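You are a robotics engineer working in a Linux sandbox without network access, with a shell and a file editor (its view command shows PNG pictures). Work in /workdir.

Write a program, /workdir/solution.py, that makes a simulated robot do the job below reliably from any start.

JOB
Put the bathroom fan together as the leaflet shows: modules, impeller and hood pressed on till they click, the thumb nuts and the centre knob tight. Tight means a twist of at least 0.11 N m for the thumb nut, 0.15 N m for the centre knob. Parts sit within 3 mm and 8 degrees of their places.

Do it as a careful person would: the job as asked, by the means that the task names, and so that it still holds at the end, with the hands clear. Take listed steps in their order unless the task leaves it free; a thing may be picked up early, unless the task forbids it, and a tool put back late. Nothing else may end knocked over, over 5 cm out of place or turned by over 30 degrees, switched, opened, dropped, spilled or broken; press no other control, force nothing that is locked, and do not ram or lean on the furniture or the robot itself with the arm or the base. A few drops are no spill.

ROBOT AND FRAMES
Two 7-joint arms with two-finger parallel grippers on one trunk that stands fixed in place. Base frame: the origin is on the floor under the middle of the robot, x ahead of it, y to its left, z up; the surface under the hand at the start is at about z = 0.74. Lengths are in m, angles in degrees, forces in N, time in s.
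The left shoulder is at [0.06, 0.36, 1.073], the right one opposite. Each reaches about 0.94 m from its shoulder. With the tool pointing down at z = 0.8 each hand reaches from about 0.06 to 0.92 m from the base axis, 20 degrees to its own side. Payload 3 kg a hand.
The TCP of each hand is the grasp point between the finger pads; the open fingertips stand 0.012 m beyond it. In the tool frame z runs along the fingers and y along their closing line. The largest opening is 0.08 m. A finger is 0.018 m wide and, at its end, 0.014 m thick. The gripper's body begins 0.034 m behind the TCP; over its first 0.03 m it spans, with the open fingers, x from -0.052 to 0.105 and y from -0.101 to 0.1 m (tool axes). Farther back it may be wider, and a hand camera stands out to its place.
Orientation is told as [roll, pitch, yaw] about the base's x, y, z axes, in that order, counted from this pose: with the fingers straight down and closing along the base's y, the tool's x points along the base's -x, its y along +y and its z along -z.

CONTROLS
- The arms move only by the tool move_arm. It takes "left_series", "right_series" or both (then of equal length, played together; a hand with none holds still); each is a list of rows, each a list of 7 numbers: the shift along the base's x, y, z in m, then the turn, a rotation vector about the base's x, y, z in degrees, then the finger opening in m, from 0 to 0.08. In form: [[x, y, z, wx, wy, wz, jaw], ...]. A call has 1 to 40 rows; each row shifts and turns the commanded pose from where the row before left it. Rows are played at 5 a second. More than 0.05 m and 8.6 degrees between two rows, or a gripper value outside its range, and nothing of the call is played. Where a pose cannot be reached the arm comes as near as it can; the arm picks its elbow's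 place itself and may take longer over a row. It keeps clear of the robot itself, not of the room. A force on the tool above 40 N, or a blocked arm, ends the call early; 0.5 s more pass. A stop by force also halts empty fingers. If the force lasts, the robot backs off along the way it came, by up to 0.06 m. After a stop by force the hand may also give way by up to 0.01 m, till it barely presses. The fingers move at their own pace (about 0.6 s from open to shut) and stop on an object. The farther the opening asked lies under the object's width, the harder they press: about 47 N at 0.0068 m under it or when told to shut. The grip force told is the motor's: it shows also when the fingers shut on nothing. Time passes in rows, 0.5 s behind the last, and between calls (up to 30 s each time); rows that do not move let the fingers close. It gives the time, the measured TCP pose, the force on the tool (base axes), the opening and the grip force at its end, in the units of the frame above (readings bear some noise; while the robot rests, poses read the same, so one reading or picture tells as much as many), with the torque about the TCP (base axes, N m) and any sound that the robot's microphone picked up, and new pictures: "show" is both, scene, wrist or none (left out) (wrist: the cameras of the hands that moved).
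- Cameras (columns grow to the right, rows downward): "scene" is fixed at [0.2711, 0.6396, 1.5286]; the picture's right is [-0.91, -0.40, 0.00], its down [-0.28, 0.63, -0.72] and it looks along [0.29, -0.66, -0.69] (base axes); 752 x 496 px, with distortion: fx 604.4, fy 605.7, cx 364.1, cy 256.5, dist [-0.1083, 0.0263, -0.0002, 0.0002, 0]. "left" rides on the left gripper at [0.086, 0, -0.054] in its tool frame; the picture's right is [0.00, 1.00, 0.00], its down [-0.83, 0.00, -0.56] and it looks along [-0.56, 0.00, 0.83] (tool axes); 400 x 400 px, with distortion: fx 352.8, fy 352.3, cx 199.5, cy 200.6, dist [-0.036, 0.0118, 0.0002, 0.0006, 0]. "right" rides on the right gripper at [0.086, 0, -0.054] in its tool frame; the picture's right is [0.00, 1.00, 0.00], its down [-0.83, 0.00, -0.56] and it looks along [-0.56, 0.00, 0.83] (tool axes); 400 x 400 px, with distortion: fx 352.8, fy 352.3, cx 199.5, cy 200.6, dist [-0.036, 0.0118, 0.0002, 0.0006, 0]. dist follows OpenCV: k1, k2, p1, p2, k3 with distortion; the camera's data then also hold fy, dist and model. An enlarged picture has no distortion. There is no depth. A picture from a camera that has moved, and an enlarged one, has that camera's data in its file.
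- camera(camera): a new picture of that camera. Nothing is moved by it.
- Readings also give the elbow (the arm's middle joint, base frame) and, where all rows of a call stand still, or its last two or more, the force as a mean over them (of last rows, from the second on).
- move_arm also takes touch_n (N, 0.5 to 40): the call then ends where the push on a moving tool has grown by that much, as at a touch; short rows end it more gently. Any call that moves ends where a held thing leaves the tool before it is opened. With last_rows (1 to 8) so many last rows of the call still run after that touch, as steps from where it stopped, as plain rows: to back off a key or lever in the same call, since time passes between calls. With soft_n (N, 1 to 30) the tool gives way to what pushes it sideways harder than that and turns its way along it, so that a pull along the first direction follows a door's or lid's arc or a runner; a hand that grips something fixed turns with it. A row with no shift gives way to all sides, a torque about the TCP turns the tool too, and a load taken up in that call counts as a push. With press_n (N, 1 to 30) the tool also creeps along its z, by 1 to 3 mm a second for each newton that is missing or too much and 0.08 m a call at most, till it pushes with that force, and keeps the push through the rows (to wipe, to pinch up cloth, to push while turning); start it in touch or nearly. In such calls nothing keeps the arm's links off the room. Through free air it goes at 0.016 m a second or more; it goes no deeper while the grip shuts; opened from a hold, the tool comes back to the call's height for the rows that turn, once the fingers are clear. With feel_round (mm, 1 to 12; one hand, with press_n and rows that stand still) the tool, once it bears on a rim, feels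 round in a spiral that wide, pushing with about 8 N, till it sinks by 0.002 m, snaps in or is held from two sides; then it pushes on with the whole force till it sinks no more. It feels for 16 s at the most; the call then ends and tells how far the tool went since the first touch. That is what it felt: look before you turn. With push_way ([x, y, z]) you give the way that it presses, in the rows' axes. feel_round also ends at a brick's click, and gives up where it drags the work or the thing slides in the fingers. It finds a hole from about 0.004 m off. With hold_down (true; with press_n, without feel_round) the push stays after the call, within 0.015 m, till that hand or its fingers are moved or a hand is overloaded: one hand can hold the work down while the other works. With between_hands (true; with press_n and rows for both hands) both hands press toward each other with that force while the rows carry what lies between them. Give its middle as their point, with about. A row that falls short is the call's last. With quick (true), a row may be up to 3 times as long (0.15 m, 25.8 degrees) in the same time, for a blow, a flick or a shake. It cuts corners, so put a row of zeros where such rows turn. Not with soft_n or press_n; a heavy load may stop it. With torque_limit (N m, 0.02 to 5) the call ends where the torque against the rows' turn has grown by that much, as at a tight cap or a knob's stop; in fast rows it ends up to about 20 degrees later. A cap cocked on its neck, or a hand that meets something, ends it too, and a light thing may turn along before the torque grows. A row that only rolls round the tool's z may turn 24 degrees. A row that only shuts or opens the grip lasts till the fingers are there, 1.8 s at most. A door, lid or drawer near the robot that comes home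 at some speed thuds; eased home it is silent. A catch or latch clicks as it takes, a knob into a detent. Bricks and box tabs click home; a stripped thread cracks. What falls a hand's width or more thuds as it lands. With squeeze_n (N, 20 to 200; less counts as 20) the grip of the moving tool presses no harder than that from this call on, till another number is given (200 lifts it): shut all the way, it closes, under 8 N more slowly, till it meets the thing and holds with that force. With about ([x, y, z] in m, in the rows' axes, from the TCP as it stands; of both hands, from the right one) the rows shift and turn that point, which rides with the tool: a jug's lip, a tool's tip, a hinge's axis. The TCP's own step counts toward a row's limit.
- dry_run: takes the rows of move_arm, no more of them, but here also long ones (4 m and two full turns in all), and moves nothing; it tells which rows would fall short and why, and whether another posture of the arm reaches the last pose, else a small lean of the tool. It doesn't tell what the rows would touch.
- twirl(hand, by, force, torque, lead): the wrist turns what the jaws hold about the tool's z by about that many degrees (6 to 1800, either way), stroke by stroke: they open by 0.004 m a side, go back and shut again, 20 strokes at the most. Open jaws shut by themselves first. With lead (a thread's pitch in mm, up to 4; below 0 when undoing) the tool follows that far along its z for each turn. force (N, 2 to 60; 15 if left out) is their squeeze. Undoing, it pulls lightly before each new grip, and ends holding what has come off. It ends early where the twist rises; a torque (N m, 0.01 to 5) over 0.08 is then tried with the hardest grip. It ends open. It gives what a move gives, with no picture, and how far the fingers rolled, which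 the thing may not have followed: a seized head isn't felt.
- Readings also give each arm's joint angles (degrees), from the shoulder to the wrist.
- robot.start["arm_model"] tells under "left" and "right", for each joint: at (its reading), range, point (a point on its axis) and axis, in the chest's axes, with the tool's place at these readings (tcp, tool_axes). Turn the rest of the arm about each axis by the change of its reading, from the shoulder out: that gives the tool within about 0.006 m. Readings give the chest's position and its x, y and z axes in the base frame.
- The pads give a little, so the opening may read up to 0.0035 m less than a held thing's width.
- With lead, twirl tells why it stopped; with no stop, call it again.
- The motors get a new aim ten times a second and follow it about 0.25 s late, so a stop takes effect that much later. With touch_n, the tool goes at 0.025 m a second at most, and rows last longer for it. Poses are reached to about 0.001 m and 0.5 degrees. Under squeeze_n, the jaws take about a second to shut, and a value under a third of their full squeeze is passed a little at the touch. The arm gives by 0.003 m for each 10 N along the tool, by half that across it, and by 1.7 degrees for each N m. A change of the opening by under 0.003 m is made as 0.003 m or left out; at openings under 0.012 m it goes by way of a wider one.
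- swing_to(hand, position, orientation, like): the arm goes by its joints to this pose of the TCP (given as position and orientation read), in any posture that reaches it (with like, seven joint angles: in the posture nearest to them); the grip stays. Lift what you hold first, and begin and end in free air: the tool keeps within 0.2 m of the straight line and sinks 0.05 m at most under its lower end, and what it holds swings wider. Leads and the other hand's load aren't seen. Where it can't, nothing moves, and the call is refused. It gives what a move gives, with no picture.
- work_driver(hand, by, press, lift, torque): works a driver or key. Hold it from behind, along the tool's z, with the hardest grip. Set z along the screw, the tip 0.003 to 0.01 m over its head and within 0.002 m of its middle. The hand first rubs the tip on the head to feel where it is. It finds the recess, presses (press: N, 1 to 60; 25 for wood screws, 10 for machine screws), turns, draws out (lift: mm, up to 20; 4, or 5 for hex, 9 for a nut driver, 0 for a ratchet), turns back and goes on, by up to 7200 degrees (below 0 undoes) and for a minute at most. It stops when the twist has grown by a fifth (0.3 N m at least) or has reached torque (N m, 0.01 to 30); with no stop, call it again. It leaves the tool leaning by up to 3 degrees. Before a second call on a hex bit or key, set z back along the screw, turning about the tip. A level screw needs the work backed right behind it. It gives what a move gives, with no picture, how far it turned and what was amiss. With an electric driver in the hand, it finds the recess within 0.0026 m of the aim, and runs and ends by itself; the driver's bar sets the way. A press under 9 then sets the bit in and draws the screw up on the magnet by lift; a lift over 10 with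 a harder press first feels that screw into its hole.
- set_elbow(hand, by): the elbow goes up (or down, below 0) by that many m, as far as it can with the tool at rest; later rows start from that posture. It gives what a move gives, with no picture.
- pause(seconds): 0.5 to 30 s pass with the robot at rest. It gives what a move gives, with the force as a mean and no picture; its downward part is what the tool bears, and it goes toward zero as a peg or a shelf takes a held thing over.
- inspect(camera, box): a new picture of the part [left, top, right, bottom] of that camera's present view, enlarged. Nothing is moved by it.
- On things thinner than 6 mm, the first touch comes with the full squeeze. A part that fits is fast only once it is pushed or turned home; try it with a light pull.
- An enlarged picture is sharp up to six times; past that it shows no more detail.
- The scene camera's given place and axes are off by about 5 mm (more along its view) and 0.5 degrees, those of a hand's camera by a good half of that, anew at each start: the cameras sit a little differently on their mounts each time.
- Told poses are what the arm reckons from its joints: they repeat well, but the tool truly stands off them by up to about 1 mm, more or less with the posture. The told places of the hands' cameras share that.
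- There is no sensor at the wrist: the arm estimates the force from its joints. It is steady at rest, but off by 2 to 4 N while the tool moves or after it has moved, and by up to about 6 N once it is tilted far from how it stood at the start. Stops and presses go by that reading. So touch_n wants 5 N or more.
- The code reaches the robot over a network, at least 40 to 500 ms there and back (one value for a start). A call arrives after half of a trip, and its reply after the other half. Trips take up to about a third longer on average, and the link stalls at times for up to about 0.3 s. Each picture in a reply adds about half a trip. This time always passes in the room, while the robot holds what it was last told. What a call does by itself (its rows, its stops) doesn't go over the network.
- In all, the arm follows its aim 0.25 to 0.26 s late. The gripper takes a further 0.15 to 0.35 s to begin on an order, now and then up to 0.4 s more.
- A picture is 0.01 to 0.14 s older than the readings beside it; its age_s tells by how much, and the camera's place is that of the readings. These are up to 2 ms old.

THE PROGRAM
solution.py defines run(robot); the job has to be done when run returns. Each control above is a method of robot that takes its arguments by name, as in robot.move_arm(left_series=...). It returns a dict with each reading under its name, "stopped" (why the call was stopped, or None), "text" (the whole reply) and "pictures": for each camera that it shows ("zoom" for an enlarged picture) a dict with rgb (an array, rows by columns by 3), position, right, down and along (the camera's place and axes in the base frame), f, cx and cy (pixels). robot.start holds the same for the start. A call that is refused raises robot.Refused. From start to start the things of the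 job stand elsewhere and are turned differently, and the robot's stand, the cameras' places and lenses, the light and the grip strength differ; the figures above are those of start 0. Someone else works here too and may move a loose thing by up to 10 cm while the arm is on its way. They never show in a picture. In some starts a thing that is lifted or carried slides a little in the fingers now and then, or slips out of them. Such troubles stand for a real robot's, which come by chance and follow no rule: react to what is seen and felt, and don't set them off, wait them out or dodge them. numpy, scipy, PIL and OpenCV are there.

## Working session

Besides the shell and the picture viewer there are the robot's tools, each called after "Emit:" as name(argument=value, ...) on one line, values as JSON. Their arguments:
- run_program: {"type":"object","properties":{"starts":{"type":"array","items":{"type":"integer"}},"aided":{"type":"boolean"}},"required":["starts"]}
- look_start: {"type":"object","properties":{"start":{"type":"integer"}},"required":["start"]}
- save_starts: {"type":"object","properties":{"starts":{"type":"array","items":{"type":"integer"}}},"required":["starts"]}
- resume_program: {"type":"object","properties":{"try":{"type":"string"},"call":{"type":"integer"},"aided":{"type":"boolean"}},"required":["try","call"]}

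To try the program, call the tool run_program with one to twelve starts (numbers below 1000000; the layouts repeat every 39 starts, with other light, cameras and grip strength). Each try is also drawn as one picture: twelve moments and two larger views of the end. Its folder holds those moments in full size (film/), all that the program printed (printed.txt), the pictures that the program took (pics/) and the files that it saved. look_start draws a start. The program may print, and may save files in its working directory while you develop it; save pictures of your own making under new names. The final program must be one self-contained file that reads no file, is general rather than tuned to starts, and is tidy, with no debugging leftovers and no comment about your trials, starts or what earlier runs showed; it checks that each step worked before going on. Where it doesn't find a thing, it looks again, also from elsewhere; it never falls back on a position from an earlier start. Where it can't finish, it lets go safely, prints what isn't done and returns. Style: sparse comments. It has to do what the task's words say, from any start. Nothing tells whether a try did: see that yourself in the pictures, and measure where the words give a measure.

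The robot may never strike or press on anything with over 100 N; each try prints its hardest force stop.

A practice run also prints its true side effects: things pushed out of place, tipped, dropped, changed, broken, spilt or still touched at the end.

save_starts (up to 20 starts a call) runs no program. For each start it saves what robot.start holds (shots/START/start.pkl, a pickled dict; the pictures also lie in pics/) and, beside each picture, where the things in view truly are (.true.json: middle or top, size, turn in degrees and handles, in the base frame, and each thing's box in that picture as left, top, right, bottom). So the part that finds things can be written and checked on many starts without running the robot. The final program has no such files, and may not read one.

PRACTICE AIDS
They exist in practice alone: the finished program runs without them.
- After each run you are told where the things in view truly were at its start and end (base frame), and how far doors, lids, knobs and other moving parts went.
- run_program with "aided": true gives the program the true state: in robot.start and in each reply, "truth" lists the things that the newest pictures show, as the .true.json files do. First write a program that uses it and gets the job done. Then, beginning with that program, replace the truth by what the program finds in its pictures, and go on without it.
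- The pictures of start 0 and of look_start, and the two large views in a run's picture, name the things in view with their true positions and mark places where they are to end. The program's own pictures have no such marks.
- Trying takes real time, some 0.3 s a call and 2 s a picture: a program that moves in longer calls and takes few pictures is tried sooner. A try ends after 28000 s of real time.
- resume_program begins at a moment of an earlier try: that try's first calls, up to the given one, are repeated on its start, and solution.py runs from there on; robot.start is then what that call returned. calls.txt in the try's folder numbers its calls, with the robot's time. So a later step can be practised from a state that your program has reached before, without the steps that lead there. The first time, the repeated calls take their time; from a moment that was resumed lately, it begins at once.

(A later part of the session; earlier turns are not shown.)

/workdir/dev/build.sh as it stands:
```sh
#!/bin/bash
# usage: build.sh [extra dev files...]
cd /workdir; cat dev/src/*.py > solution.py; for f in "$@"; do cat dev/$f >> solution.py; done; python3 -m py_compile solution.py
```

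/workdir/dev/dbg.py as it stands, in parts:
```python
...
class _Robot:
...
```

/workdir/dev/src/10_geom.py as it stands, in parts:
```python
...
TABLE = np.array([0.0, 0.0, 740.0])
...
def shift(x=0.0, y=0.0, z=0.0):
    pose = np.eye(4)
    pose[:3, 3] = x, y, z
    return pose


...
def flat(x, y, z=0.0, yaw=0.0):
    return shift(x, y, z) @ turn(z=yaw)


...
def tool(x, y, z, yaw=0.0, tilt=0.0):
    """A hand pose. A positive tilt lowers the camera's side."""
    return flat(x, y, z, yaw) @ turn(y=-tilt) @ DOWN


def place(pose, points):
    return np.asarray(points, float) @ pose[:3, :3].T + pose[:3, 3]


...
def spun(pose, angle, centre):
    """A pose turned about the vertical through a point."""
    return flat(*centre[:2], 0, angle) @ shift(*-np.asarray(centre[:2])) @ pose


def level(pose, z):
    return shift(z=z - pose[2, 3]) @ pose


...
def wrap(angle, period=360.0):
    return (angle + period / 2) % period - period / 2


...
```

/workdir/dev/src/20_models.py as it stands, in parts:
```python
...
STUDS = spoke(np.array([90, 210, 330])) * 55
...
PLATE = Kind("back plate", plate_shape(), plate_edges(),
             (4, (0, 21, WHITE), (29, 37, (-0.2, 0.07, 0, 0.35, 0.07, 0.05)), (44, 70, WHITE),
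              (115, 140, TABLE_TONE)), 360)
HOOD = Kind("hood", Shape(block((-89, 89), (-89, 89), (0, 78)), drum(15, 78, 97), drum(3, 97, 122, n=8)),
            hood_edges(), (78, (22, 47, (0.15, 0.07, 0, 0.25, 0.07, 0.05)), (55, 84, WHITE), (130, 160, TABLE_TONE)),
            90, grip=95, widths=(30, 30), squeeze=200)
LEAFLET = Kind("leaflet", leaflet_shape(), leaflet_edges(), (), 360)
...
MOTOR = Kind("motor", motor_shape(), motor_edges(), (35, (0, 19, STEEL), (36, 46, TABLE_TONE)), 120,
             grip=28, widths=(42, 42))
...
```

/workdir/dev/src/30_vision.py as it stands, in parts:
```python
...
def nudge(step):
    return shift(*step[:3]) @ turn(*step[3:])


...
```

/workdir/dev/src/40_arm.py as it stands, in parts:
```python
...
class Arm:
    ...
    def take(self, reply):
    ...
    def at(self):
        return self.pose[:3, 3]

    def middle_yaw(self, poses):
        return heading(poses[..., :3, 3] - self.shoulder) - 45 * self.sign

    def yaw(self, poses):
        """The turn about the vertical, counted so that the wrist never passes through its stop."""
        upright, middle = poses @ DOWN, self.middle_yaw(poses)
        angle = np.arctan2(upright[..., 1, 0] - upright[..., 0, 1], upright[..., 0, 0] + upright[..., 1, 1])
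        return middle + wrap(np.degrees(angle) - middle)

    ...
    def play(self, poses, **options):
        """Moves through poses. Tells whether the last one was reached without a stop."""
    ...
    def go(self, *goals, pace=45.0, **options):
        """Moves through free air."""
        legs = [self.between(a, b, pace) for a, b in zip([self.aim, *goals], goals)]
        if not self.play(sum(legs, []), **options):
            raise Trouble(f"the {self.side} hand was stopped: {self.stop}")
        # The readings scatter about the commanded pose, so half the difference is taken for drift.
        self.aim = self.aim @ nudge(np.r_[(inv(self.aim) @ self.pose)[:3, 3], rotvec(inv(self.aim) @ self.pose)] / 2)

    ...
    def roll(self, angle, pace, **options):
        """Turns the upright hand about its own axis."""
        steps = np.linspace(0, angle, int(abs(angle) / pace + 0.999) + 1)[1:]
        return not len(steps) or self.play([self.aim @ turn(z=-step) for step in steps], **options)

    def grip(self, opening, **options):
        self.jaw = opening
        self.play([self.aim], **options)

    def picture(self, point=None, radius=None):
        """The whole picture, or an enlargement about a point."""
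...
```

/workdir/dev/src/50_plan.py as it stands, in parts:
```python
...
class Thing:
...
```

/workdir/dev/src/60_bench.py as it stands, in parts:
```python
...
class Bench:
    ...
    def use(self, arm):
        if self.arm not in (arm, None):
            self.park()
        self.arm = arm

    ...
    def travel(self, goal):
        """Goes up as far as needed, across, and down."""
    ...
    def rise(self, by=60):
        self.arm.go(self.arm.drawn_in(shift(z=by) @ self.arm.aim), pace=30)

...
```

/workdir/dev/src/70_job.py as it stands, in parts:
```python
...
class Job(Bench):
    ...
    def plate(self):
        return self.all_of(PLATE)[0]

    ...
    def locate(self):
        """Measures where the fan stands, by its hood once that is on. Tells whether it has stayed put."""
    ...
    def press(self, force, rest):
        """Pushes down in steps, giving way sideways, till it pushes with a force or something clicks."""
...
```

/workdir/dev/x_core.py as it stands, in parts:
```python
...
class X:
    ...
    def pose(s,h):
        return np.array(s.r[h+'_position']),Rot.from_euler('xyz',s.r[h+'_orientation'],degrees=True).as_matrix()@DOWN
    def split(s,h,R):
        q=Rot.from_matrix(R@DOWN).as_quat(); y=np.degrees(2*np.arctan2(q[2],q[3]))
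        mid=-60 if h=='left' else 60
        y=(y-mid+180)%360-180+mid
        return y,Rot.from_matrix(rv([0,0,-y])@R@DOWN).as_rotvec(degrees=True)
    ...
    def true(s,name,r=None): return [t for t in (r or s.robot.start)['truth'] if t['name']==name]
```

```bash
cd /workdir; sed -n 331,422p runs/028_start5/log.txt | grep -v '> \[' | cut -c1-150; cat runs/028_start5/printed.txt | tail -20
```

```text
 761.3 #626    roll -288 12 False z 38.3 F[ 0.8 -2.2  1.3] T 0.13 gap 17.6
 763.2 #628   stroke 20 True [538.3 -81.7  38.4]
 768.8 #634    press z 40.2 part 0.0 F[ 0.8 -0.5 12.8] gap 18.9 
 770.9 #635    roll -24 4 True z 38.6 F[ 1.6 -0.6  6.4] T 0.15 gap 17.8
 772.9 #637   stroke 24 False [538.4 -81.6  38.6]
 779.0 #643    press z 40.1 part 0.0 F[-1.  -2.  12.2] gap 18.9 
 780.2 #644    roll -288 12 False z 38.7 F[ 0.5 -2.1  1.5] T 0.12 gap 17.6
 782.1 #646   stroke 21 True [537.5 -81.6  38.7]
 787.9 #652    press z 40.1 part 0.0 F[ 0.7  1.4 12.4] gap 18.9 
 788.8 #653    roll -24 4 False z 39.5 F[-0.8 -2.5  3.4] T 0.23 gap 18.7
 790.9 #655   stroke 3 True [538.9 -81.6  39.5]
 795.9 #661    press z 40.9 part 0.0 F[ 1.3 -0.1 12.1] gap 18.5 
 796.8 #662    roll -24 4 False z 41.1 F[ 0.  -2.5  0. ] T 0.12 gap 18.4
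 798.7 #664   stroke 2 True [538.6 -82.   41. ]
 799.7 #666    see back plate 0.17/241 [562.4 -36.8  -0. ] y-84 l0 err[16.4 -9.8  0.5] tilt0
 802.4 #669   check thumb nut 0.61/82 [537.8 -81.6  22.9] y8 l0 err[-1.2 -0.6 -0.1] tilt0
 802.4 #669  install ======== humidity module
 802.4 #669   take_hold humidity module l[646.3 269.3  16.5] y11 t0 cost 58
 812.1 #672    see humidity module 0.95/105 [642.1 287.6  11. ] y11 l90 err[-0.3 -0.1  0. ] tilt90
 816.8 #675   take_hold humidity module 0.84/75 [641.6 287.7  11.3] y12 l90 err[-0.8 -0.9  0.3] tilt90
 816.8 #675   take_hold True hold [ 0.6 18.1  5.7] bias [ 0.4 -0.3 -0. ] 0.1 gap 34.9
 816.8 #675   put_down l[390.1 239.4  16.7] y-64 t0
 820.9 #677    see_load humidity module 0.76/83 [405.1 247.8  31.9] y-64 l90 err[-1.  -0.2  0.8] tilt90
 820.9 #677    see_load hold [ 0.2 17.3  5.7] lean 90.3 gap 34.9 err[-0.8 -0.5  0.5] tilt90
 822.8 #678    feel True z 16.9 part 11.2 F[0.  0.1 0.5] gap 34.9
 826.1 #682    see humidity module 0.95/105 [406.1 247.9  11. ] y-64 l90 err[-0.2  0.2  0. ] tilt90
 826.1 #682   take_hold humidity module l[377.8 234.4  19.5] y26 t33 cost 108
 830.2 #684    see humidity module 0.73/60 [406.6 248.5  11. ] y-64 l90 err[0.5 0.6 0. ] tilt90
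 835.0 #687   take_hold humidity module 0.83/36 [404.9 248.   11.3] y-64 l90 err[-1.3 -0.9  0.4] tilt90
 835.0 #687   take_hold True hold [-20.4   0.3  22.9] bias [ 0.  -0.2 -0.5] 0.3 gap 35.1
 835.0 #687   put_down l[397.8 237.6  29.6] y-15 t57
 839.5 #689    see_load humidity module 0.79/34 [388.9 239.7  21.3] y-105 l1 err[-1.  -0.3  2.3] tilt0
 839.5 #689    see_load hold [-18.9  -0.2  23.8] lean 0.2 gap 35.1 err[-1.3 -0.3  1.8] tilt0
 841.3 #690    feel True z 30.3 part 1.5 F[ 1.   0.9 -0.3] gap 35.1
 844.2 #694    see humidity module 0.50/40 [390.3 239.4   0. ] y-105 l0 err[-0.7 -0.6  0. ] tilt0
 844.2 #694   take_hold humidity module l[390.3 239.4  33. ] y-105 t0 cost 1
 848.7 #696    see humidity module 0.67/60 [390.2 239.    0. ] y-105 l0 err[-0.8 -1.   0. ] tilt0
 852.9 #699   take_hold humidity module 0.79/71 [390.5 241.    1.2] y-106 l2 err[-0.7  0.3  1.2] tilt0
 852.9 #699   take_hold True hold [ 0.1 -0.  32.5] bias [ 2.1  0.1 -1.1] 2.2 gap 21.1
 852.9 #699   insert l[617.7 -53.6  37.5] y-66 t0
 856.5 #701    see back plate 0.93/99 [544.5 -26.8  -0. ] y-67 l0 err[-1.5  0.2  0.5] tilt0
 856.5 #702    see_load humidity module 0.67/70 [617.1 -53.2  43.4] y-67 l1 err[-0.8 -0.3 -0.6] tilt0
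 856.5 #702    see_load hold [-1.1 -0.1 33.3] lean 1.7 gap 21.1 err[-0.1 -1.5 -1.8] tilt0
 859.5 #704    feel True z 43.5 part 10.1 F[-0.4  0.7 -4.4] gap 21.1
 864.1 #710    press z 38.4 part 5.0 F[ 2.5 -1.3 16.5] gap 21.1 heard: snap
 867.0 #714    see back plate 0.89/63 [542.4 -25.1  -0. ] y-67 l0 err[-0.6 -0.1  0.5] tilt0
 867.0 #715    !! check the humidity module does not sit as it should
 867.0 #715   check humidity module 0.77/60 [615.2 -50.3   7.7] y-66 l0 err[-1.9  0.7  1.7] tilt1
 867.0 #715   !! install the humidity module does not sit as it should
 867.0 #715  recover RECOVER
 869.2 #717  install ======== humidity module
 869.2 #717   take_hold humidity module l[615.8 -51.   38. ] y-67 t0 cost 0
 871.4 #719    see humidity module 0.65/60 [616.1 -52.5   5. ] y-66 l0 err[-0.9 -1.5 -1. ] tilt1
 875.6 #722   take_hold humidity module 0.60/52 [615.9 -52.3   5.8] y-67 l1 err[-0.1 -1.4 -0.2] tilt1
 875.6 #722   take_hold True hold [-1.  -0.3 33. ] bias [ 1.4  0.1 -0.7] 0.5 gap 21.2
 875.6 #722   insert l[615.7 -49.9  37.9] y-66 t0
 877.4 #724    see back plate 0.14/102 [540.2 -29.8  -0. ] y-67 l0 err[ -1.8  -5.8 -22.5] tilt11
 883.5 #728    see back plate 0.95/102 [497.  74.  -0.] y-56 l0 err[-1.  -1.   0.5] tilt0
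 883.5 #729    see_load humidity module 0.73/70 [572.7  63.   45.1] y-56 l2 err[-1.  -0.6  0.1] tilt2
 883.5 #729    see_load hold [ 0.2 -0.6 33. ] lean 1.5 gap 21.2 err[-0.2 -1.5 -0.6] tilt2
 886.6 #731    feel True z 41.9 part 8.9 F[-0.5 -0.3 -3.8] gap 21.2
 890.5 #736    press z 37.1 part 4.1 F[ 2.   1.2 18.7] gap 21.2 heard: snap
 893.7 #740    see back plate 0.95/58 [496.7  75.1  -0. ] y-56 l0 err[-1.3 -0.9  0.5] tilt0
 893.7 #741   check humidity module 0.70/60 [572.5  64.2   6.7] y-55 l0 err[-1.6  0.1  1.7] tilt1
 893.7 #741  install ======== timer module
 893.7 #741   !! install the timer module cannot be reached
 893.7 #741  recover RECOVER
 896.6 #743  install ======== timer module
 896.6 #743   !! install the timer module cannot be reached
 896.6 #743  recover RECOVER
 898.7 #745  install ======== timer module
 898.7 #745   !! install the timer module cannot be reached
 898.7 #745  recover RECOVER
 900.8 #747  install ======== timer module
 900.8 #747   !! install the timer module cannot be reached
 900.8 #747  recover RECOVER
 902.8 #749  install ======== timer module
 902.8 #749   !! install the timer module cannot be reached
 902.8 #749  recover RECOVER
 905.1 #751  install ======== timer module
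 905.1 #751   !! install the timer module cannot be reached
 908.7 #752  pictures 151 cpu 21.84932483
the humidity module does not sit as it should
the timer module cannot be reached
the timer module cannot be reached
the timer module cannot be reached
the timer module cannot be reached
the timer module cannot be reached
the timer module cannot be reached
giving up
not done: ['timer module', 'capacitor', 'impeller', 'hood', 'filter mat', 'front disc', 'centre knob']
```

View /workdir/runs/028_start5/film.png

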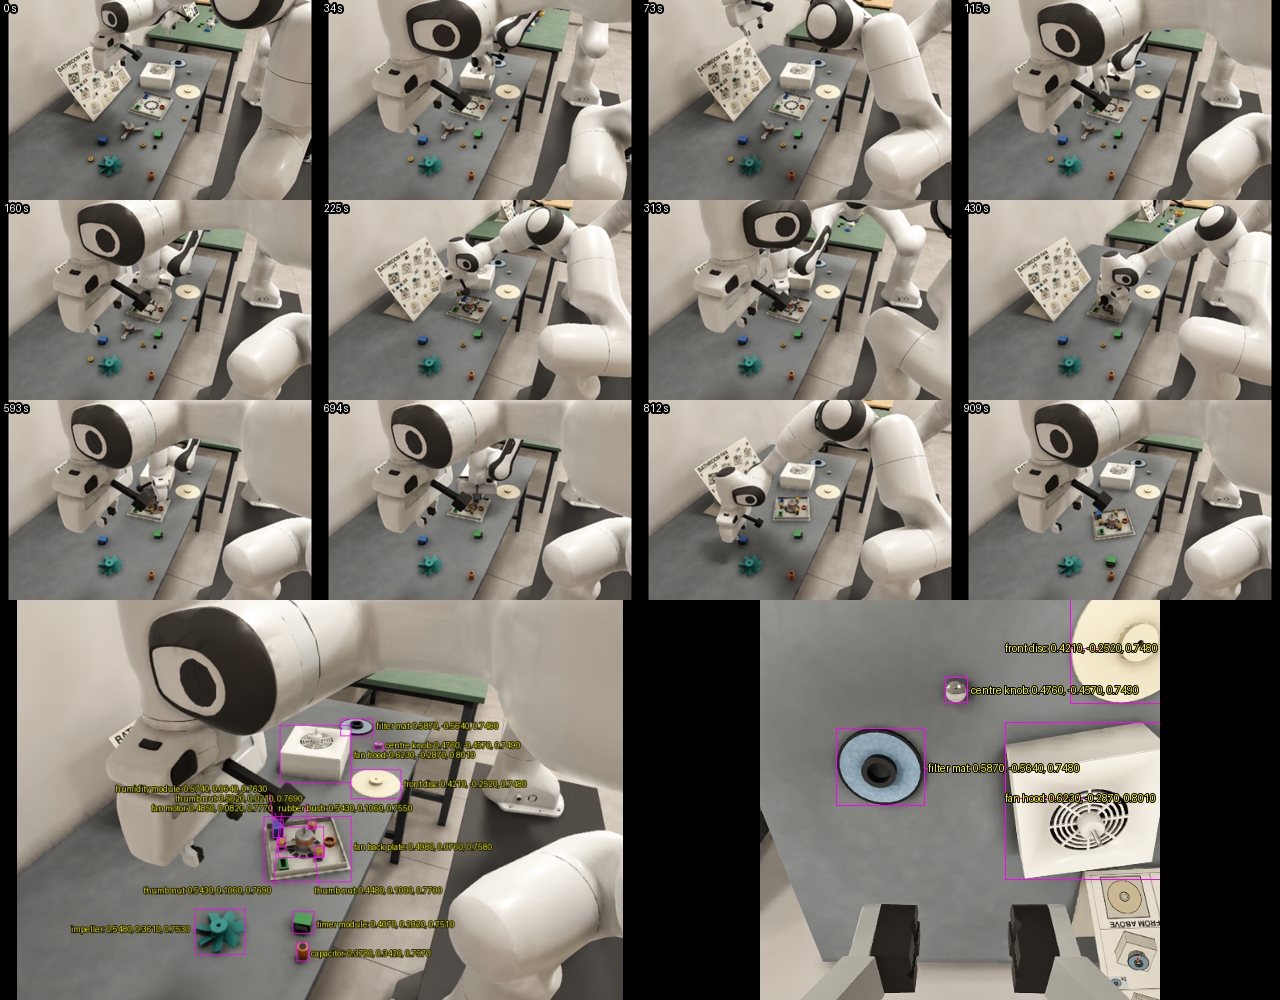

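```bash
cd /workdir; ls runs; grep -l twirl runs/*/calls.txt; grep -h twirl runs/*/calls.txt | head -20; ls dev dev/src tmp | head -80; ls runs/028_start5 | grep -v '^x_'
```

```text
003_start0
004_start0
005_start0
006_start0
007_start0
008_start0
009_start0
010_start5
011_start5
012_start5
013_start5
014_start5
015_start5
016_start5
017_start5
018_start5
019_start5
020_start5
021_start5
022_start5
023_start5
024_start0
024_start1
024_start10
024_start11
024_start12
024_start2
024_start3
024_start4
024_start6
024_start7
024_start8
024_start9
025_start5
026_start5
027_start5
028_start5
runs/012_start5/calls.txt
runs/013_start5/calls.txt
runs/014_start5/calls.txt
runs/015_start5/calls.txt
runs/016_start5/calls.txt
runs/017_start5/calls.txt
runs/018_start5/calls.txt
runs/019_start5/calls.txt
runs/020_start5/calls.txt
runs/021_start5/calls.txt
runs/022_start5/calls.txt
runs/023_start5/calls.txt
runs/026_start5/calls.txt
runs/027_start5/calls.txt
101 154.7 s twirl
104 205.4 s twirl
107 265.1 s twirl
110 278.3 s twirl
101 154.7 s twirl
104 205.4 s twirl
107 265.1 s twirl
110 278.3 s twirl
101 154.7 s twirl
104 205.4 s twirl
107 265.1 s twirl
110 278.3 s twirl
101 154.7 s twirl
104 205.4 s twirl
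107 265.1 s twirl
110 278.3 s twirl
101 154.7 s twirl
104 205.4 s twirl
107 265.1 s twirl
110 278.3 s twirl
dev:
build.sh
dbg.py
e1.py
e2.py
m1.py
m2.py
m3.py
m4.py
m5.py
m6.py
meas.py
off.py
old
s1.py
s2.py
src
t1.py
t2.py
t3.py
t4.py
t5.py
t6.py
t_common.py
t_phys.py
t_truth5.py
x1.py
x_core.py

dev/src:
10_geom.py
20_models.py
30_vision.py
40_arm.py
50_plan.py
60_bench.py
70_job.py

tmp:
a.png
a.py
b.png
b.py
c.png
cal.pkl
lay.py
m.png
m_all.png
maps.png
maps.py
p_bush.png
p_cap.png
p_disc.png
p_hood.png
p_hum.png
p_imp.png
p_knob.png
p_mat.png
p_motor.png
p_nut.png
p_timer.png
plan.py
prof.py
q1.pkl
q2.pkl
q4.pkl
q6.pkl
calls.txt
film
film.png
log.txt
pics
printed.txt
solution.py
```

```bash
cd /workdir; grep -n -i -B1 -A6 'twirl\|rolled' runs/012_start5/printed.txt | cut -c1-260 | head -60; grep -n twirl runs/012_start5/solution.py; cat dev/t6.py | head -60
```

```text
6-in l 113.1 [616.3 -50.   41.2] [0.0, -0.1, -0.1] F [-0.4 -1.1 -0.2] T [-0.05, -0.14, 0.22] gap 18.2 20.7 ["stopped in row 1 (left hand): the force on the tool changed by as much as was asked; the commanded pose now lies on the row's line, as far along as the
7:twirl l 154.7 [615.4 -49.6  40.3] [-0.5, -0.3, 179.6] F [-0.1  1.6  0.2] T [-0.01, -0.08, -0.02] gap 29.2 0.1 ['fingers rolled: 720.0', 'strokes: 5']
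8-see back plate [560.38 -48.89   0.05] yaw -90.76 lean 0.01 0.66 137
9:twirl l 205.4 [614.4 -48.2  40. ] [-1.0, -0.5, 179.2] F [ 0.7  0.  -1.3] T [0.0, -0.1, -0.07] gap 29.2 0.0 ['fingers rolled: 720.0', 'strokes: 5']
10-see back plate [559.18 -47.85   0.11] yaw -90.96 lean 0.02 0.65 134
11:twirl l 265.1 [613.5 -48.   38.4] [-1.3, -0.1, -140.4] F [ 0.1  0.2 -0.8] T [0.01, 0.05, -0.31] gap 29.2 0.0 ['fingers rolled: 693.0', 'strokes: 6', 'stopped: the twist at the wrist rose to the torque asked for']
12-see back plate [557.03 -44.11   0.15] yaw -94.69 lean 0.02 0.81 135
13:twirl l 278.3 [613.2 -48.5  38.4] [-0.8, -0.1, -145.1] F [-0.4  0.6 -0.9] T [-0.03, -0.1, -0.1] gap 29.2 0.0 ['fingers rolled: 2.0', 'strokes: 2', 'stopped: the twist at the wrist rose to the torque asked for']
14-see back plate [557.35 -45.13   0.23] yaw -94.69 lean 0.02 0.18 135
514:        L.take(robot.twirl(hand='left',by=720,force=15,torque=0.14,lead=0.8)); L.aim=L.pose; say(L,'twirl'); draw('nut',L.look(S+Z*30,25)); P=plate(L,P)
def run(robot):
    L=Arm(robot,'left'); R=Arm(robot,'right'); R.jaw=44
    R.mount=nudge(np.array([-1.45,.16,.09,-.42,-.15,-.17])); P=flat(556.8,-39,0,-100.9)
    def hood():
        R.go(up(R,250),R.facing(P[:3,3]+Z*70,300,0,0)); return seeit(R,'hood',P@shift(z=4),150,(5,5,.5,0,0,3),70,3)
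    Hd=hood()
    H=pick(R,'filter mat',tr(robot,'mat'),18,62,0,70,40,zc=8); H=inhand(R,'filter mat',H,70,zc=8)
    g=hold_for(Hd[:3,3]*(1,1,0),H,0); R.go(up(R,170)); R.go(shift(0,0,150)@g); draw('ab',R.look()); R.go(shift(0,0,110)@g,pace=20); draw('ab',R.look()); R.feel(shift(0,0,76)@g,touch_n=6); say(R,'touch'); print(fmt(inv(P)@R.pose@H)); shove(R,12); print(fmt(inv(P)@R.pose@H))
    R.go(shift(0,0,.5)@R.pose); R.grip(60); R.go(up(R,200)); R.go(R.facing(P[:3,3]+Z*100,200,0,25)); draw('side',R.look(P[:3,3]+Z*100,70)); R.go(up(R,220),tool(420,-250,220))
    H=pick(R,'front disc',tr(robot,'disc'),18,54,0,80,40,zc=8); H=inhand(R,'front disc',H,80,zc=8)
    g=hold_for(Hd[:3,3]*(1,1,0),H,0); R.go(up(R,170)); R.go(shift(0,0,150)@g); draw('ab',R.look()); R.go(shift(0,0,130)@g,pace=20); R.feel(shift(0,0,96)@g,touch_n=6); say(R,'touch'); print(fmt(inv(P)@R.pose@H)); shove(R,12); print(fmt(inv(P)@R.pose@H)); draw('in',R.look())
    R.go(shift(0,0,.5)@R.pose); R.grip(52); R.go(up(R,200)); R.go(R.facing(P[:3,3]+Z*110,160,0,25)); draw('side',R.look(P[:3,3]+Z*115,30)); R.go(up(R,220),tool(470,-450,220))
    H=pick(R,'centre knob',tr(robot,'knob'),16,40,0,25,40,zc=8); H=inhand(R,'centre knob',H,25,zc=8)
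    g=hold_for(Hd[:3,3]*(1,1,0),H,0); R.go(up(R,180)); R.go(shift(0,0,160)@g); draw('ab',R.look()); R.go(shift(0,0,131)@g,pace=20); draw('ab',R.look(P[:3,3]+Z*125,30)); R.feel(shift(0,0,112)@g,touch_n=6); say(R,'touch'); print(fmt(inv(P)@R.pose@H)); draw('in',R.look(P[:3,3]+Z*125,30))
    R.grip(34); z=R.at[2]; R.go(tool(*Hd[:2,3],z,200))
    for k in range(6):
        R.jaw=0; R.play([R.aim]*2,squeeze_n=25)
        roll(R,-20,6,dz=-.05,torque_limit=.25,show='wrist');roll(R,-20,6,dz=-.05,torque_limit=.25,show='wrist'); st=R.reply['stopped']
        R.grip(34); R.go(tool(*Hd[:2,3],R.at[2],200)); draw('k',R.look(P[:3,3]+Z*125,30))
        if st: break
    R.go(up(R,200))
```

```bash
cd /workdir; grep calibrate runs/028_start5/log.txt; sed -n 465,470p runs/028_start5/calls.txt; python3 - <<'E'
import json,glob
f=sorted(glob.glob('shots/5/pics/*true.json'))[0]
for t in json.load(open(f)) if isinstance(json.load(open(f)),list) else json.load(open(f)).get('things',[]): print(t)
E
```

```text
  40.2 #36  calibrate right [-1.2  0.1 -0.3] [-0.4, -0.18, -0.08] [559.  -50.8  -0. ] y-90 l0 err[-1.  -0.8  0.5] tilt0
  62.3 #45  calibrate left [-0.4 -1.3 -4.2] [0.06, -0.05, -0.02] [559.1 -50.9  -0. ] y-90 l0 err[-0.9 -0.9  0.5] tilt0
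465 558.6 s move_arm
466 558.7 s inspect
467 558.8 s inspect
468 563.4 s move_arm
469 567.3 s move_arm
470 567.3 s inspect
{'name': 'fan back plate', 'centre': [0.56, -0.05, 0.758], 'size': [0.182, 0.182, 0.037], 'yaw': -90.0, 'tilt': 0, 'foot_top_z': [0.74, 0.777], 'box': [-4, -3, 100, 115]}
{'name': 'rubber bush', 'centre': [0.381, -0.112, 0.745], 'size': [0.016, 0.016, 0.01], 'yaw': -74.0, 'tilt': 0, 'foot_top_z': [0.74, 0.75]}
{'name': 'rubber bush', 'centre': [0.521, 0.088, 0.745], 'size': [0.016, 0.016, 0.01], 'yaw': 162.0, 'tilt': 0, 'foot_top_z': [0.74, 0.75]}
{'name': 'rubber bush', 'centre': [0.426, 0.202, 0.745], 'size': [0.016, 0.016, 0.01], 'yaw': -124.0, 'tilt': 0, 'foot_top_z': [0.74, 0.75]}
{'name': 'fan motor', 'centre': [0.571, 0.175, 0.769], 'size': [0.114, 0.101, 0.058], 'yaw': 0.0, 'tilt': 0, 'foot_top_z': [0.74, 0.798], 'box': [173, -3, 279, 96]}
{'name': 'capacitor', 'centre': [0.378, 0.342, 0.757], 'size': [0.02, 0.02, 0.034], 'yaw': -104.0, 'tilt': 0, 'foot_top_z': [0.74, 0.774]}
{'name': 'filter mat', 'centre': [0.587, -0.564, 0.748], 'size': [0.12, 0.12, 0.016], 'yaw': 75.0, 'tilt': 0, 'foot_top_z': [0.74, 0.756]}
{'name': 'front disc', 'centre': [0.421, -0.252, 0.748], 'size': [0.144, 0.144, 0.016], 'yaw': -172.0, 'tilt': 0, 'foot_top_z': [0.74, 0.756]}
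{'name': 'thumb nut', 'centre': [0.365, -0.013, 0.746], 'size': [0.02, 0.02, 0.012], 'yaw': 43.0, 'tilt': 0, 'foot_top_z': [0.74, 0.752]}
{'name': 'thumb nut', 'centre': [0.475, 0.216, 0.746], 'size': [0.02, 0.02, 0.012], 'yaw': -112.0, 'tilt': 0, 'foot_top_z': [0.74, 0.752]}
{'name': 'thumb nut', 'centre': [0.634, 0.37, 0.746], 'size': [0.02, 0.02, 0.012], 'yaw': -122.0, 'tilt': 0, 'foot_top_z': [0.74, 0.752], 'box': [393, 90, 403, 111]}
{'name': 'impeller', 'centre': [0.548, 0.361, 0.753], 'size': [0.094, 0.096, 0.026], 'yaw': -91.0, 'tilt': 0, 'foot_top_z': [0.74, 0.766], 'box': [374, -2, 403, 58]}
{'name': 'timer module', 'centre': [0.437, 0.137, 0.751], 'size': [0.036, 0.022, 0.036], 'yaw': 107.0, 'tilt': 90, 'foot_top_z': [0.74, 0.762]}
{'name': 'humidity module', 'centre': [0.646, 0.27, 0.751], 'size': [0.036, 0.022, 0.036], 'yaw': 11.0, 'tilt': 90, 'foot_top_z': [0.74, 0.762], 'box': [291, 92, 330, 135]}
{'name': 'fan hood', 'centre': [0.623, -0.287, 0.801], 'size': [0.178, 0.178, 0.122], 'yaw': -80.0, 'tilt': 0, 'foot_top_z': [0.74, 0.862]}
{'name': 'centre knob', 'centre': [0.476, -0.457, 0.749], 'size': [0.026, 0.026, 0.018], 'yaw': 53.0, 'tilt': 0, 'foot_top_z': [0.74, 0.757]}
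```

```bash
cd /workdir; cat > dev/u1.py <<'E'

def run(robot):
    robot=_Robot(robot)
    job=Job(robot); L,R=job.arms
    R.mount=nudge(np.array([-1.2,.1,-.3,-.4,-.18,-.08])); L.mount=nudge(np.array([-.4,-1.3,-4.2,.06,-.05,-.02]))
    job.things=[Thing(PLATE,flat(560.2,-31.6,0,-84.3)),Thing(HOOD,flat(623,-287,0,-80)),Thing(LEAFLET,flat(818,-50,0,0))]
    job.things.append(Thing(MOTOR,job.plate.pose@shift(z=9.2),True))
    job.arm=L
    def tr(tag):
        a=job.arm; a.picture(a.at,30)
        P=[t for t in _ST['truth'] if 'plate' in t['name']][0]
        N=min([t for t in _ST['truth'] if 'nut' in t['name']],key=lambda t:norm(np.array(t['centre'])*1000-TABLE-a.at))
        print(f"{_ST['t']:.0f} {tag}: tcp {a.at} y{a.yaw(a.pose):.1f} F{a.force} T {a.twist} gap {a.gap:.1f} plate {P['centre'][:2]} {P['yaw']} nut z {N['centre'][2]} rel {wrap(N['yaw']-P['yaw']):.0f} {a.stop}")
    def twirl(by,tq):
        a=job.arm; r=robot.twirl(hand=a.side,by=by,force=15,torque=tq,lead=.8); a.take(r); a.aim=a.pose; a.jaw=a.gap
        tr(f"twirl {by} {tq} "+str([l for l in r['text'].split('\n') if 'rolled' in l or 'strokes' in l])); return r['stopped']
    def goto(arm,k,z):
        job.use(arm); arm.jaw=28; p=place(job.plate.pose,STUDS[k]); g=tool(*p[:2],z); g=spun(g,arm.middle_yaw(g)+60,p)
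        job.travel(shift(z=50)@g); job.locate(); p=place(job.plate.pose,STUDS[k]); arm.go(shift(*(p-g[:3,3])[:2])@g,pace=15); tr('at')
    def tighten(n,tq=.25):
        a=job.arm; rest=a.force; a.heard=''; a.grip(0,squeeze_n=200); tr('grip'); job.press(14,rest); tr('press')
        for i in range(n):
            ok=a.roll(-8,4,torque_limit=tq); tr('roll')
            if not ok: break
        a.play([a.pose]); a.grip(28); tr('open'); a.go(level(a.aim,38.5))
    def proof():
        a=job.arm; a.grip(0,squeeze_n=200); tr('grip'); a.roll(-8,4); tr('proof'); a.grip(28); tr('open')
    goto(R,2,43)
    for k in range(12):
        if twirl(720,.06) and R.at[2]<39.5: break
    twirl(90,.06); tighten(3); proof(); job.rise()
    goto(R,1,39); proof()
    for k in range(4):
        if twirl(720,.06): break
    tighten(3); proof(); job.rise()
    goto(L,0,38.5); proof(); twirl(180,.06); twirl(180,.06); tighten(3); proof(); job.rise()
E
dev/build.sh dbg.py u1.py
```

```text
(no output)
```

Emit:
resume_program(try="028_start5", call=467, aided=true)

```text
start 5: the program ran to its end; ended at 1002 s after 122 calls; force stops 0; side effects: none; picture: runs/029_start5/film.png
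truly, at the start (base frame, m): fan back plate middle [0.56, -0.05, 0.758], turned -90.0 degrees; rubber bush middle [0.381, -0.112, 0.745], turned -74.0 degrees; rubber bush middle [0.521, 0.088, 0.745], turned 162.0 degrees; rubber bush middle [0.426, 0.202, 0.745], turned -124.0 degrees; fan motor middle [0.571, 0.175, 0.769], turned 0.0 degrees; capacitor middle [0.378, 0.342, 0.757], turned -104.0 degrees; filter mat middle [0.587, -0.564, 0.748], turned 75.0 degrees; front disc middle [0.421, -0.252, 0.748], turned -172.0 degrees; thumb nut middle [0.365, -0.013, 0.746], turned 43.0 degrees; thumb nut middle [0.475, 0.216, 0.746], turned -112.0 degrees; thumb nut middle [0.634, 0.37, 0.746], turned -122.0 degrees; impeller middle [0.548, 0.361, 0.753], turned -91.0 degrees; timer module middle [0.437, 0.137, 0.751], turned 107.0 degrees; humidity module middle [0.646, 0.27, 0.751], turned 11.0 degrees; fan hood middle [0.623, -0.287, 0.801], turned -80.0 degrees; centre knob middle [0.476, -0.457, 0.749], turned 53.0 degrees
truly, at the end (base frame, m): fan back plate middle [0.56, -0.03, 0.758], turned -110.0 degrees; rubber bush middle [0.611, -0.048, 0.755], turned -98.0 degrees; rubber bush middle [0.518, -0.066, 0.755], turned -137.0 degrees; fan motor middle [0.557, -0.016, 0.777], turned 10.0 degrees; capacitor middle [0.378, 0.342, 0.757], turned -104.0 degrees; filter mat middle [0.587, -0.564, 0.748], turned 75.0 degrees; front disc middle [0.421, -0.252, 0.748], turned -172.0 degrees; thumb nut middle [0.55, 0.024, 0.769], turned -7.0 degrees; thumb nut middle [0.518, -0.066, 0.769], turned -155.0 degrees; thumb nut middle [0.611, -0.048, 0.769], turned -149.0 degrees; impeller middle [0.548, 0.361, 0.753], turned -91.0 degrees; timer module middle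 [0.437, 0.137, 0.751], turned 107.0 degrees; humidity module middle [0.646, 0.27, 0.751], turned 11.0 degrees; fan hood middle [0.623, -0.287, 0.801], turned -80.0 degrees; centre knob middle [0.476, -0.457, 0.749], turned 53.0 degrees; fan leaflet middle [0.873, -0.025, 0.873], turned -87.0 degrees
nut z 0.769 rel 102 None
946 open: tcp [535.6   8.8  37.3] y-11.5 F[0.3 0.  0.5] T -0.05 gap 27.7 plate [0.564, -0.038] -89.0 nut z 0.769 rel 102 None
948 grip: tcp [535.7   8.6  38.5] y-11.5 F[-1.4 -0.4 -0.7] T -0.07 gap 17.8 plate [0.564, -0.038] -89.0 nut z 0.769 rel 102 None
949 proof: tcp [535.7   8.5  38.5] y-19.2 F[-0.8 -0.3  0. ] T 0.11 gap 17.8 plate [0.557, -0.042] -97.0 nut z 0.769 rel 102 None
950 open: tcp [535.7   8.5  38.6] y-19.4 F[ 0.3  0.  -0.4] T 0.02 gap 27.7 plate [0.557, -0.042] -97.0 nut z 0.769 rel 102 None
962 at: tcp [610.4 -48.5  38.7] y-20.6 F[-0.3  0.7  0.6] T 0.14 gap 27.5 plate [0.557, -0.042] -97.0 nut z 0.769 rel -38 None
964 grip: tcp [610.4 -48.7  38.9] y-20.6 F[-0.5  0.4  1.2] T 0.14 gap 17.8 plate [0.557, -0.042] -97.0 nut z 0.769 rel -38 None
965 proof: tcp [610.2 -49.   38.9] y-28.4 F[0.2 0.  0.1] T 0.16 gap 17.6 plate [0.558, -0.037] -103.0 nut z 0.769 rel -38 None
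966 open: tcp [610.2 -49.   38.9] y-28.4 F[ 0.9 -0.1  0.1] T 0.09 gap 27.7 plate [0.558, -0.037] -103.0 nut z 0.769 rel -38 None
978 twirl 180 0.06 ['fingers rolled: 0.0', 'strokes: 2']: tcp [610.4 -48.5  38.9] y-28.6 F[ 1.2  0.9 -1. ] T -0.05 gap 29.2 plate [0.558, -0.036] -104.0 nut z 0.769 rel -37 the twist at the wrist rose to the torque asked for
990 twirl 180 0.06 ['fingers rolled: 0.0', 'strokes: 2']: tcp [610.4 -48.6  39. ] y-28.6 F[0.4 1.3 0.3] T 0.01 gap 29.2 plate [0.558, -0.036] -104.0 nut z 0.769 rel -37 the twist at the wrist rose to the torque asked for
991 grip: tcp [610.4 -48.6  39. ] y-28.6 F[1.  0.9 0.3] T 0.11 gap 17.6 plate [0.558, -0.036] -104.0 nut z 0.769 rel -37 None
994 press: tcp [610.4 -48.7  39. ] y-28.7 F[-1.2  3.1 13. ] T -0.01 gap 17.6 plate [0.558, -0.036] -104.0 nut z 0.769 rel -37 None
994 roll: tcp [610.2 -48.3  38.9] y-29.7 F[0.1 2.3 0.5] T -0.24 gap 17.6 plate [0.557, -0.037] -102.0 nut z 0.769 rel -40 stopped in row 2 (left hand): the torque grew by the amount asked; the commanded pose is now the measured one
996 open: tcp [610.2 -48.4  38.9] y-29.7 F[ 0.8  1.5 -0.2] T -0.18 gap 27.7 plate [0.557, -0.037] -102.0 nut z 0.769 rel -40 None
998 grip: tcp [610.2 -48.4  38.8] y-29.7 F[ 1.1  1.4 -0.2] T -0.22 gap 17.6 plate [0.557, -0.037] -102.0 nut z 0.769 rel -40 None
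1000 proof: tcp [611.  -48.2  38.8] y-37.3 F[ 1.  -0.3 -0.7] T 0.16 gap 17.6 plate [0.56, -0.03] -110.0 nut z 0.769 rel -39 None
1001 open: tcp [610.7 -48.3  38.8] y-37.5 F[ 0.1 -0.1 -0.6] T -0.03 gap 27.7 plate [0.56, -0.03] -110.0 nut z 0.769 rel -39 None
```

```bash
cd /workdir; cat runs/029_start5/printed.txt | cut -c1-230 | head -48
```

```text
572 at: tcp [537.6 -81.1  43.1] y135.2 F[ 0.3 -1.4  0.2] T 0.1 gap 28.1 plate [0.561, -0.031] -84.0 nut z 0.774 rel -35 None
622 twirl 720 0.06 ['fingers rolled: 720.0', 'strokes: 5']: tcp [537.7 -82.7  41.6] y-45.5 F[ 0.1 -0.9  0.4] T 0.05 gap 30.1 plate [0.561, -0.033] -85.0 nut z 0.772 rel -28 None
680 twirl 720 0.06 ['fingers rolled: 720.0', 'strokes: 5']: tcp [537.  -82.4  40.9] y-45.7 F[ 0.1 -1.5  0.1] T 0.01 gap 29.2 plate [0.561, -0.033] -85.0 nut z 0.771 rel -28 None
748 twirl 720 0.06 ['fingers rolled: 702.0', 'strokes: 6']: tcp [537.  -83.9  41.2] y2.7 F[-0.3 -1.3  1.9] T -0.03 gap 29.0 plate [0.56, -0.034] -86.0 nut z 0.769 rel -25 the twist at the wrist rose to the torque asked for
760 twirl 720 0.06 ['fingers rolled: 2.0', 'strokes: 2']: tcp [536.9 -83.9  41.2] y0.1 F[-0.6 -0.1  0.2] T 0.09 gap 29.0 plate [0.56, -0.034] -86.0 nut z 0.769 rel -27 the twist at the wrist rose to the torque asked for
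773 twirl 720 0.06 ['fingers rolled: 2.0', 'strokes: 2']: tcp [537.  -84.   41.2] y-1.1 F[-0.8 -1.1 -0.2] T -0.06 gap 29.0 plate [0.56, -0.034] -86.0 nut z 0.769 rel -28 the twist at the wrist rose to the torque asked for
785 twirl 720 0.06 ['fingers rolled: 0.0', 'strokes: 2']: tcp [537.1 -84.1  41.2] y-1.8 F[ 0.7 -1.2 -0.3] T 0.0 gap 29.0 plate [0.56, -0.034] -86.0 nut z 0.769 rel -29 the twist at the wrist rose to the torque asked for
797 twirl 720 0.06 ['fingers rolled: 1.0', 'strokes: 2']: tcp [537.1 -84.1  41.2] y-2.9 F[-1.2 -1.7 -0.5] T 0.03 gap 29.0 plate [0.56, -0.034] -85.0 nut z 0.769 rel -31 the twist at the wrist rose to the torque asked for
809 twirl 720 0.06 ['fingers rolled: 1.0', 'strokes: 2']: tcp [537.1 -84.3  41.2] y-5.1 F[-0.8 -1.6  0. ] T -0.11 gap 29.0 plate [0.56, -0.034] -85.0 nut z 0.769 rel -33 the twist at the wrist rose to the torque asked for
821 twirl 720 0.06 ['fingers rolled: 0.0', 'strokes: 2']: tcp [537.2 -84.3  41.4] y-5.7 F[-0.3 -0.9  0.3] T -0.15 gap 29.0 plate [0.56, -0.034] -85.0 nut z 0.769 rel -33 the twist at the wrist rose to the torque asked for
833 twirl 720 0.06 ['fingers rolled: 2.0', 'strokes: 2']: tcp [537.4 -84.4  41.4] y-6.9 F[ 0.  -1.3  0.7] T -0.01 gap 29.0 plate [0.56, -0.034] -85.0 nut z 0.769 rel -35 the twist at the wrist rose to the torque asked for
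845 twirl 720 0.06 ['fingers rolled: 1.0', 'strokes: 2']: tcp [537.4 -84.8  41.3] y-7.3 F[ 0.9 -0.9 -0.7] T 0.23 gap 29.0 plate [0.56, -0.034] -85.0 nut z 0.769 rel -35 the twist at the wrist rose to the torque asked for
858 twirl 720 0.06 ['fingers rolled: 2.0', 'strokes: 2']: tcp [537.2 -84.8  41.3] y-9.6 F[-0.8 -2.  -0.9] T 0.07 gap 29.0 plate [0.56, -0.035] -85.0 nut z 0.769 rel -37 the twist at the wrist rose to the torque asked for
870 twirl 90 0.06 ['fingers rolled: 1.0', 'strokes: 2']: tcp [537.1 -84.8  41.3] y-10.3 F[-0.3 -1.   0. ] T 0.01 gap 29.0 plate [0.56, -0.035] -85.0 nut z 0.769 rel -38 the twist at the wrist rose to the torque asked for
871 grip: tcp [537.1 -84.8  41.3] y-10.3 F[-0.7 -1.2  0.1] T 0.0 gap 17.5 plate [0.56, -0.035] -85.0 nut z 0.769 rel -38 None
874 press: tcp [537.  -84.8  41.3] y-10.4 F[-1.8 -2.8 14.6] T -0.05 gap 17.5 plate [0.56, -0.035] -85.0 nut z 0.769 rel -38 None
875 roll: tcp [537.  -85.2  41.2] y-15.7 F[-1.2 -1.3  0.1] T 0.06 gap 17.5 plate [0.559, -0.034] -84.0 nut z 0.769 rel -44 stopped in row 2 (right hand): the torque grew by the amount asked; the commanded pose is now the measured 
877 open: tcp [537.  -85.1  41.2] y-15.7 F[ 0.8 -1.2  0.6] T 0.05 gap 28.4 plate [0.559, -0.034] -84.0 nut z 0.769 rel -44 None
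879 grip: tcp [537.1 -85.   38. ] y-15.7 F[-0.8 -0.3  0.7] T 0.15 gap 17.6 plate [0.559, -0.034] -84.0 nut z 0.769 rel -44 None
880 proof: tcp [537. -85.  38.] y-23.5 F[0.8 0.  2.2] T 0.03 gap 17.6 plate [0.564, -0.037] -90.0 nut z 0.769 rel -46 None
881 open: tcp [536.9 -84.9  38. ] y-23.5 F[0.5 0.9 1.3] T 0.03 gap 27.7 plate [0.564, -0.037] -90.0 nut z 0.769 rel -46 None
889 at: tcp [536.3  10.2  38.6] y143.7 F[-0.1 -1.7  1.6] T -0.04 gap 27.7 plate [0.564, -0.037] -90.0 nut z 0.77 rel -60 None
891 grip: tcp [536.1  10.2  38.6] y143.6 F[-0.4 -2.   1.8] T -0.01 gap 17.6 plate [0.564, -0.037] -90.0 nut z 0.77 rel -60 None
892 proof: tcp [536.   10.5  38.6] y135.5 F[ 1.  -1.1  0.4] T -0.1 gap 17.6 plate [0.564, -0.037] -90.0 nut z 0.77 rel -68 None
893 open: tcp [536.   10.5  38.6] y135.5 F[ 0.5 -0.8  0.3] T -0.09 gap 27.7 plate [0.564, -0.037] -90.0 nut z 0.77 rel -68 None
938 twirl 720 0.06 ['fingers rolled: 531.0', 'strokes: 5']: tcp [535.6   8.8  37.7] y11.7 F[-0.8 -1.  -0.3] T -0.08 gap 29.2 plate [0.564, -0.038] -89.0 nut z 0.769 rel 123 the twist at the wrist rose to the torque asked for
939 grip: tcp [535.6   8.8  37.7] y11.7 F[-1.  -1.3 -0.2] T -0.06 gap 17.6 plate [0.564, -0.038] -89.0 nut z 0.769 rel 123 None
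941 press: tcp [535.6   8.9  37.6] y11.7 F[-1.7 -1.  12.8] T -0.14 gap 17.6 plate [0.564, -0.038] -89.0 nut z 0.769 rel 123 None
942 roll: tcp [535.6   8.8  37.5] y4.0 F[-1.6  1.2 13.5] T 0.05 gap 17.6 plate [0.564, -0.038] -89.0 nut z 0.769 rel 116 None
943 roll: tcp [535.7   8.8  37.5] y-3.6 F[-1.3 -0.4 13.4] T 0.15 gap 17.6 plate [0.564, -0.038] -89.0 nut z 0.769 rel 109 None
944 roll: tcp [535.7   8.8  37.3] y-11.5 F[-0.1 -0.4 13.9] T 0.18 gap 17.8 plate [0.564, -0.038] -89.0 nut z 0.769 rel 102 None
946 open: tcp [535.6   8.8  37.3] y-11.5 F[0.3 0.  0.5] T -0.05 gap 27.7 plate [0.564, -0.038] -89.0 nut z 0.769 rel 102 None
948 grip: tcp [535.7   8.6  38.5] y-11.5 F[-1.4 -0.4 -0.7] T -0.07 gap 17.8 plate [0.564, -0.038] -89.0 nut z 0.769 rel 102 None
949 proof: tcp [535.7   8.5  38.5] y-19.2 F[-0.8 -0.3  0. ] T 0.11 gap 17.8 plate [0.557, -0.042] -97.0 nut z 0.769 rel 102 None
950 open: tcp [535.7   8.5  38.6] y-19.4 F[ 0.3  0.  -0.4] T 0.02 gap 27.7 plate [0.557, -0.042] -97.0 nut z 0.769 rel 102 None
962 at: tcp [610.4 -48.5  38.7] y-20.6 F[-0.3  0.7  0.6] T 0.14 gap 27.5 plate [0.557, -0.042] -97.0 nut z 0.769 rel -38 None
964 grip: tcp [610.4 -48.7  38.9] y-20.6 F[-0.5  0.4  1.2] T 0.14 gap 17.8 plate [0.557, -0.042] -97.0 nut z 0.769 rel -38 None
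965 proof: tcp [610.2 -49.   38.9] y-28.4 F[0.2 0.  0.1] T 0.16 gap 17.6 plate [0.558, -0.037] -103.0 nut z 0.769 rel -38 None
966 open: tcp [610.2 -49.   38.9] y-28.4 F[ 0.9 -0.1  0.1] T 0.09 gap 27.7 plate [0.558, -0.037] -103.0 nut z 0.769 rel -38 None
978 twirl 180 0.06 ['fingers rolled: 0.0', 'strokes: 2']: tcp [610.4 -48.5  38.9] y-28.6 F[ 1.2  0.9 -1. ] T -0.05 gap 29.2 plate [0.558, -0.036] -104.0 nut z 0.769 rel -37 the twist at the wrist rose to the torque asked for
990 twirl 180 0.06 ['fingers rolled: 0.0', 'strokes: 2']: tcp [610.4 -48.6  39. ] y-28.6 F[0.4 1.3 0.3] T 0.01 gap 29.2 plate [0.558, -0.036] -104.0 nut z 0.769 rel -37 the twist at the wrist rose to the torque asked for
991 grip: tcp [610.4 -48.6  39. ] y-28.6 F[1.  0.9 0.3] T 0.11 gap 17.6 plate [0.558, -0.036] -104.0 nut z 0.769 rel -37 None
994 press: tcp [610.4 -48.7  39. ] y-28.7 F[-1.2  3.1 13. ] T -0.01 gap 17.6 plate [0.558, -0.036] -104.0 nut z 0.769 rel -37 None
994 roll: tcp [610.2 -48.3  38.9] y-29.7 F[0.1 2.3 0.5] T -0.24 gap 17.6 plate [0.557, -0.037] -102.0 nut z 0.769 rel -40 stopped in row 2 (left hand): the torque grew by the amount asked; the commanded pose is now the measured on
996 open: tcp [610.2 -48.4  38.9] y-29.7 F[ 0.8  1.5 -0.2] T -0.18 gap 27.7 plate [0.557, -0.037] -102.0 nut z 0.769 rel -40 None
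998 grip: tcp [610.2 -48.4  38.8] y-29.7 F[ 1.1  1.4 -0.2] T -0.22 gap 17.6 plate [0.557, -0.037] -102.0 nut z 0.769 rel -40 None
1000 proof: tcp [611.  -48.2  38.8] y-37.3 F[ 1.  -0.3 -0.7] T 0.16 gap 17.6 plate [0.56, -0.03] -110.0 nut z 0.769 rel -39 None
1001 open: tcp [610.7 -48.3  38.8] y-37.5 F[ 0.1 -0.1 -0.6] T -0.03 gap 27.7 plate [0.56, -0.03] -110.0 nut z 0.769 rel -39 None
```

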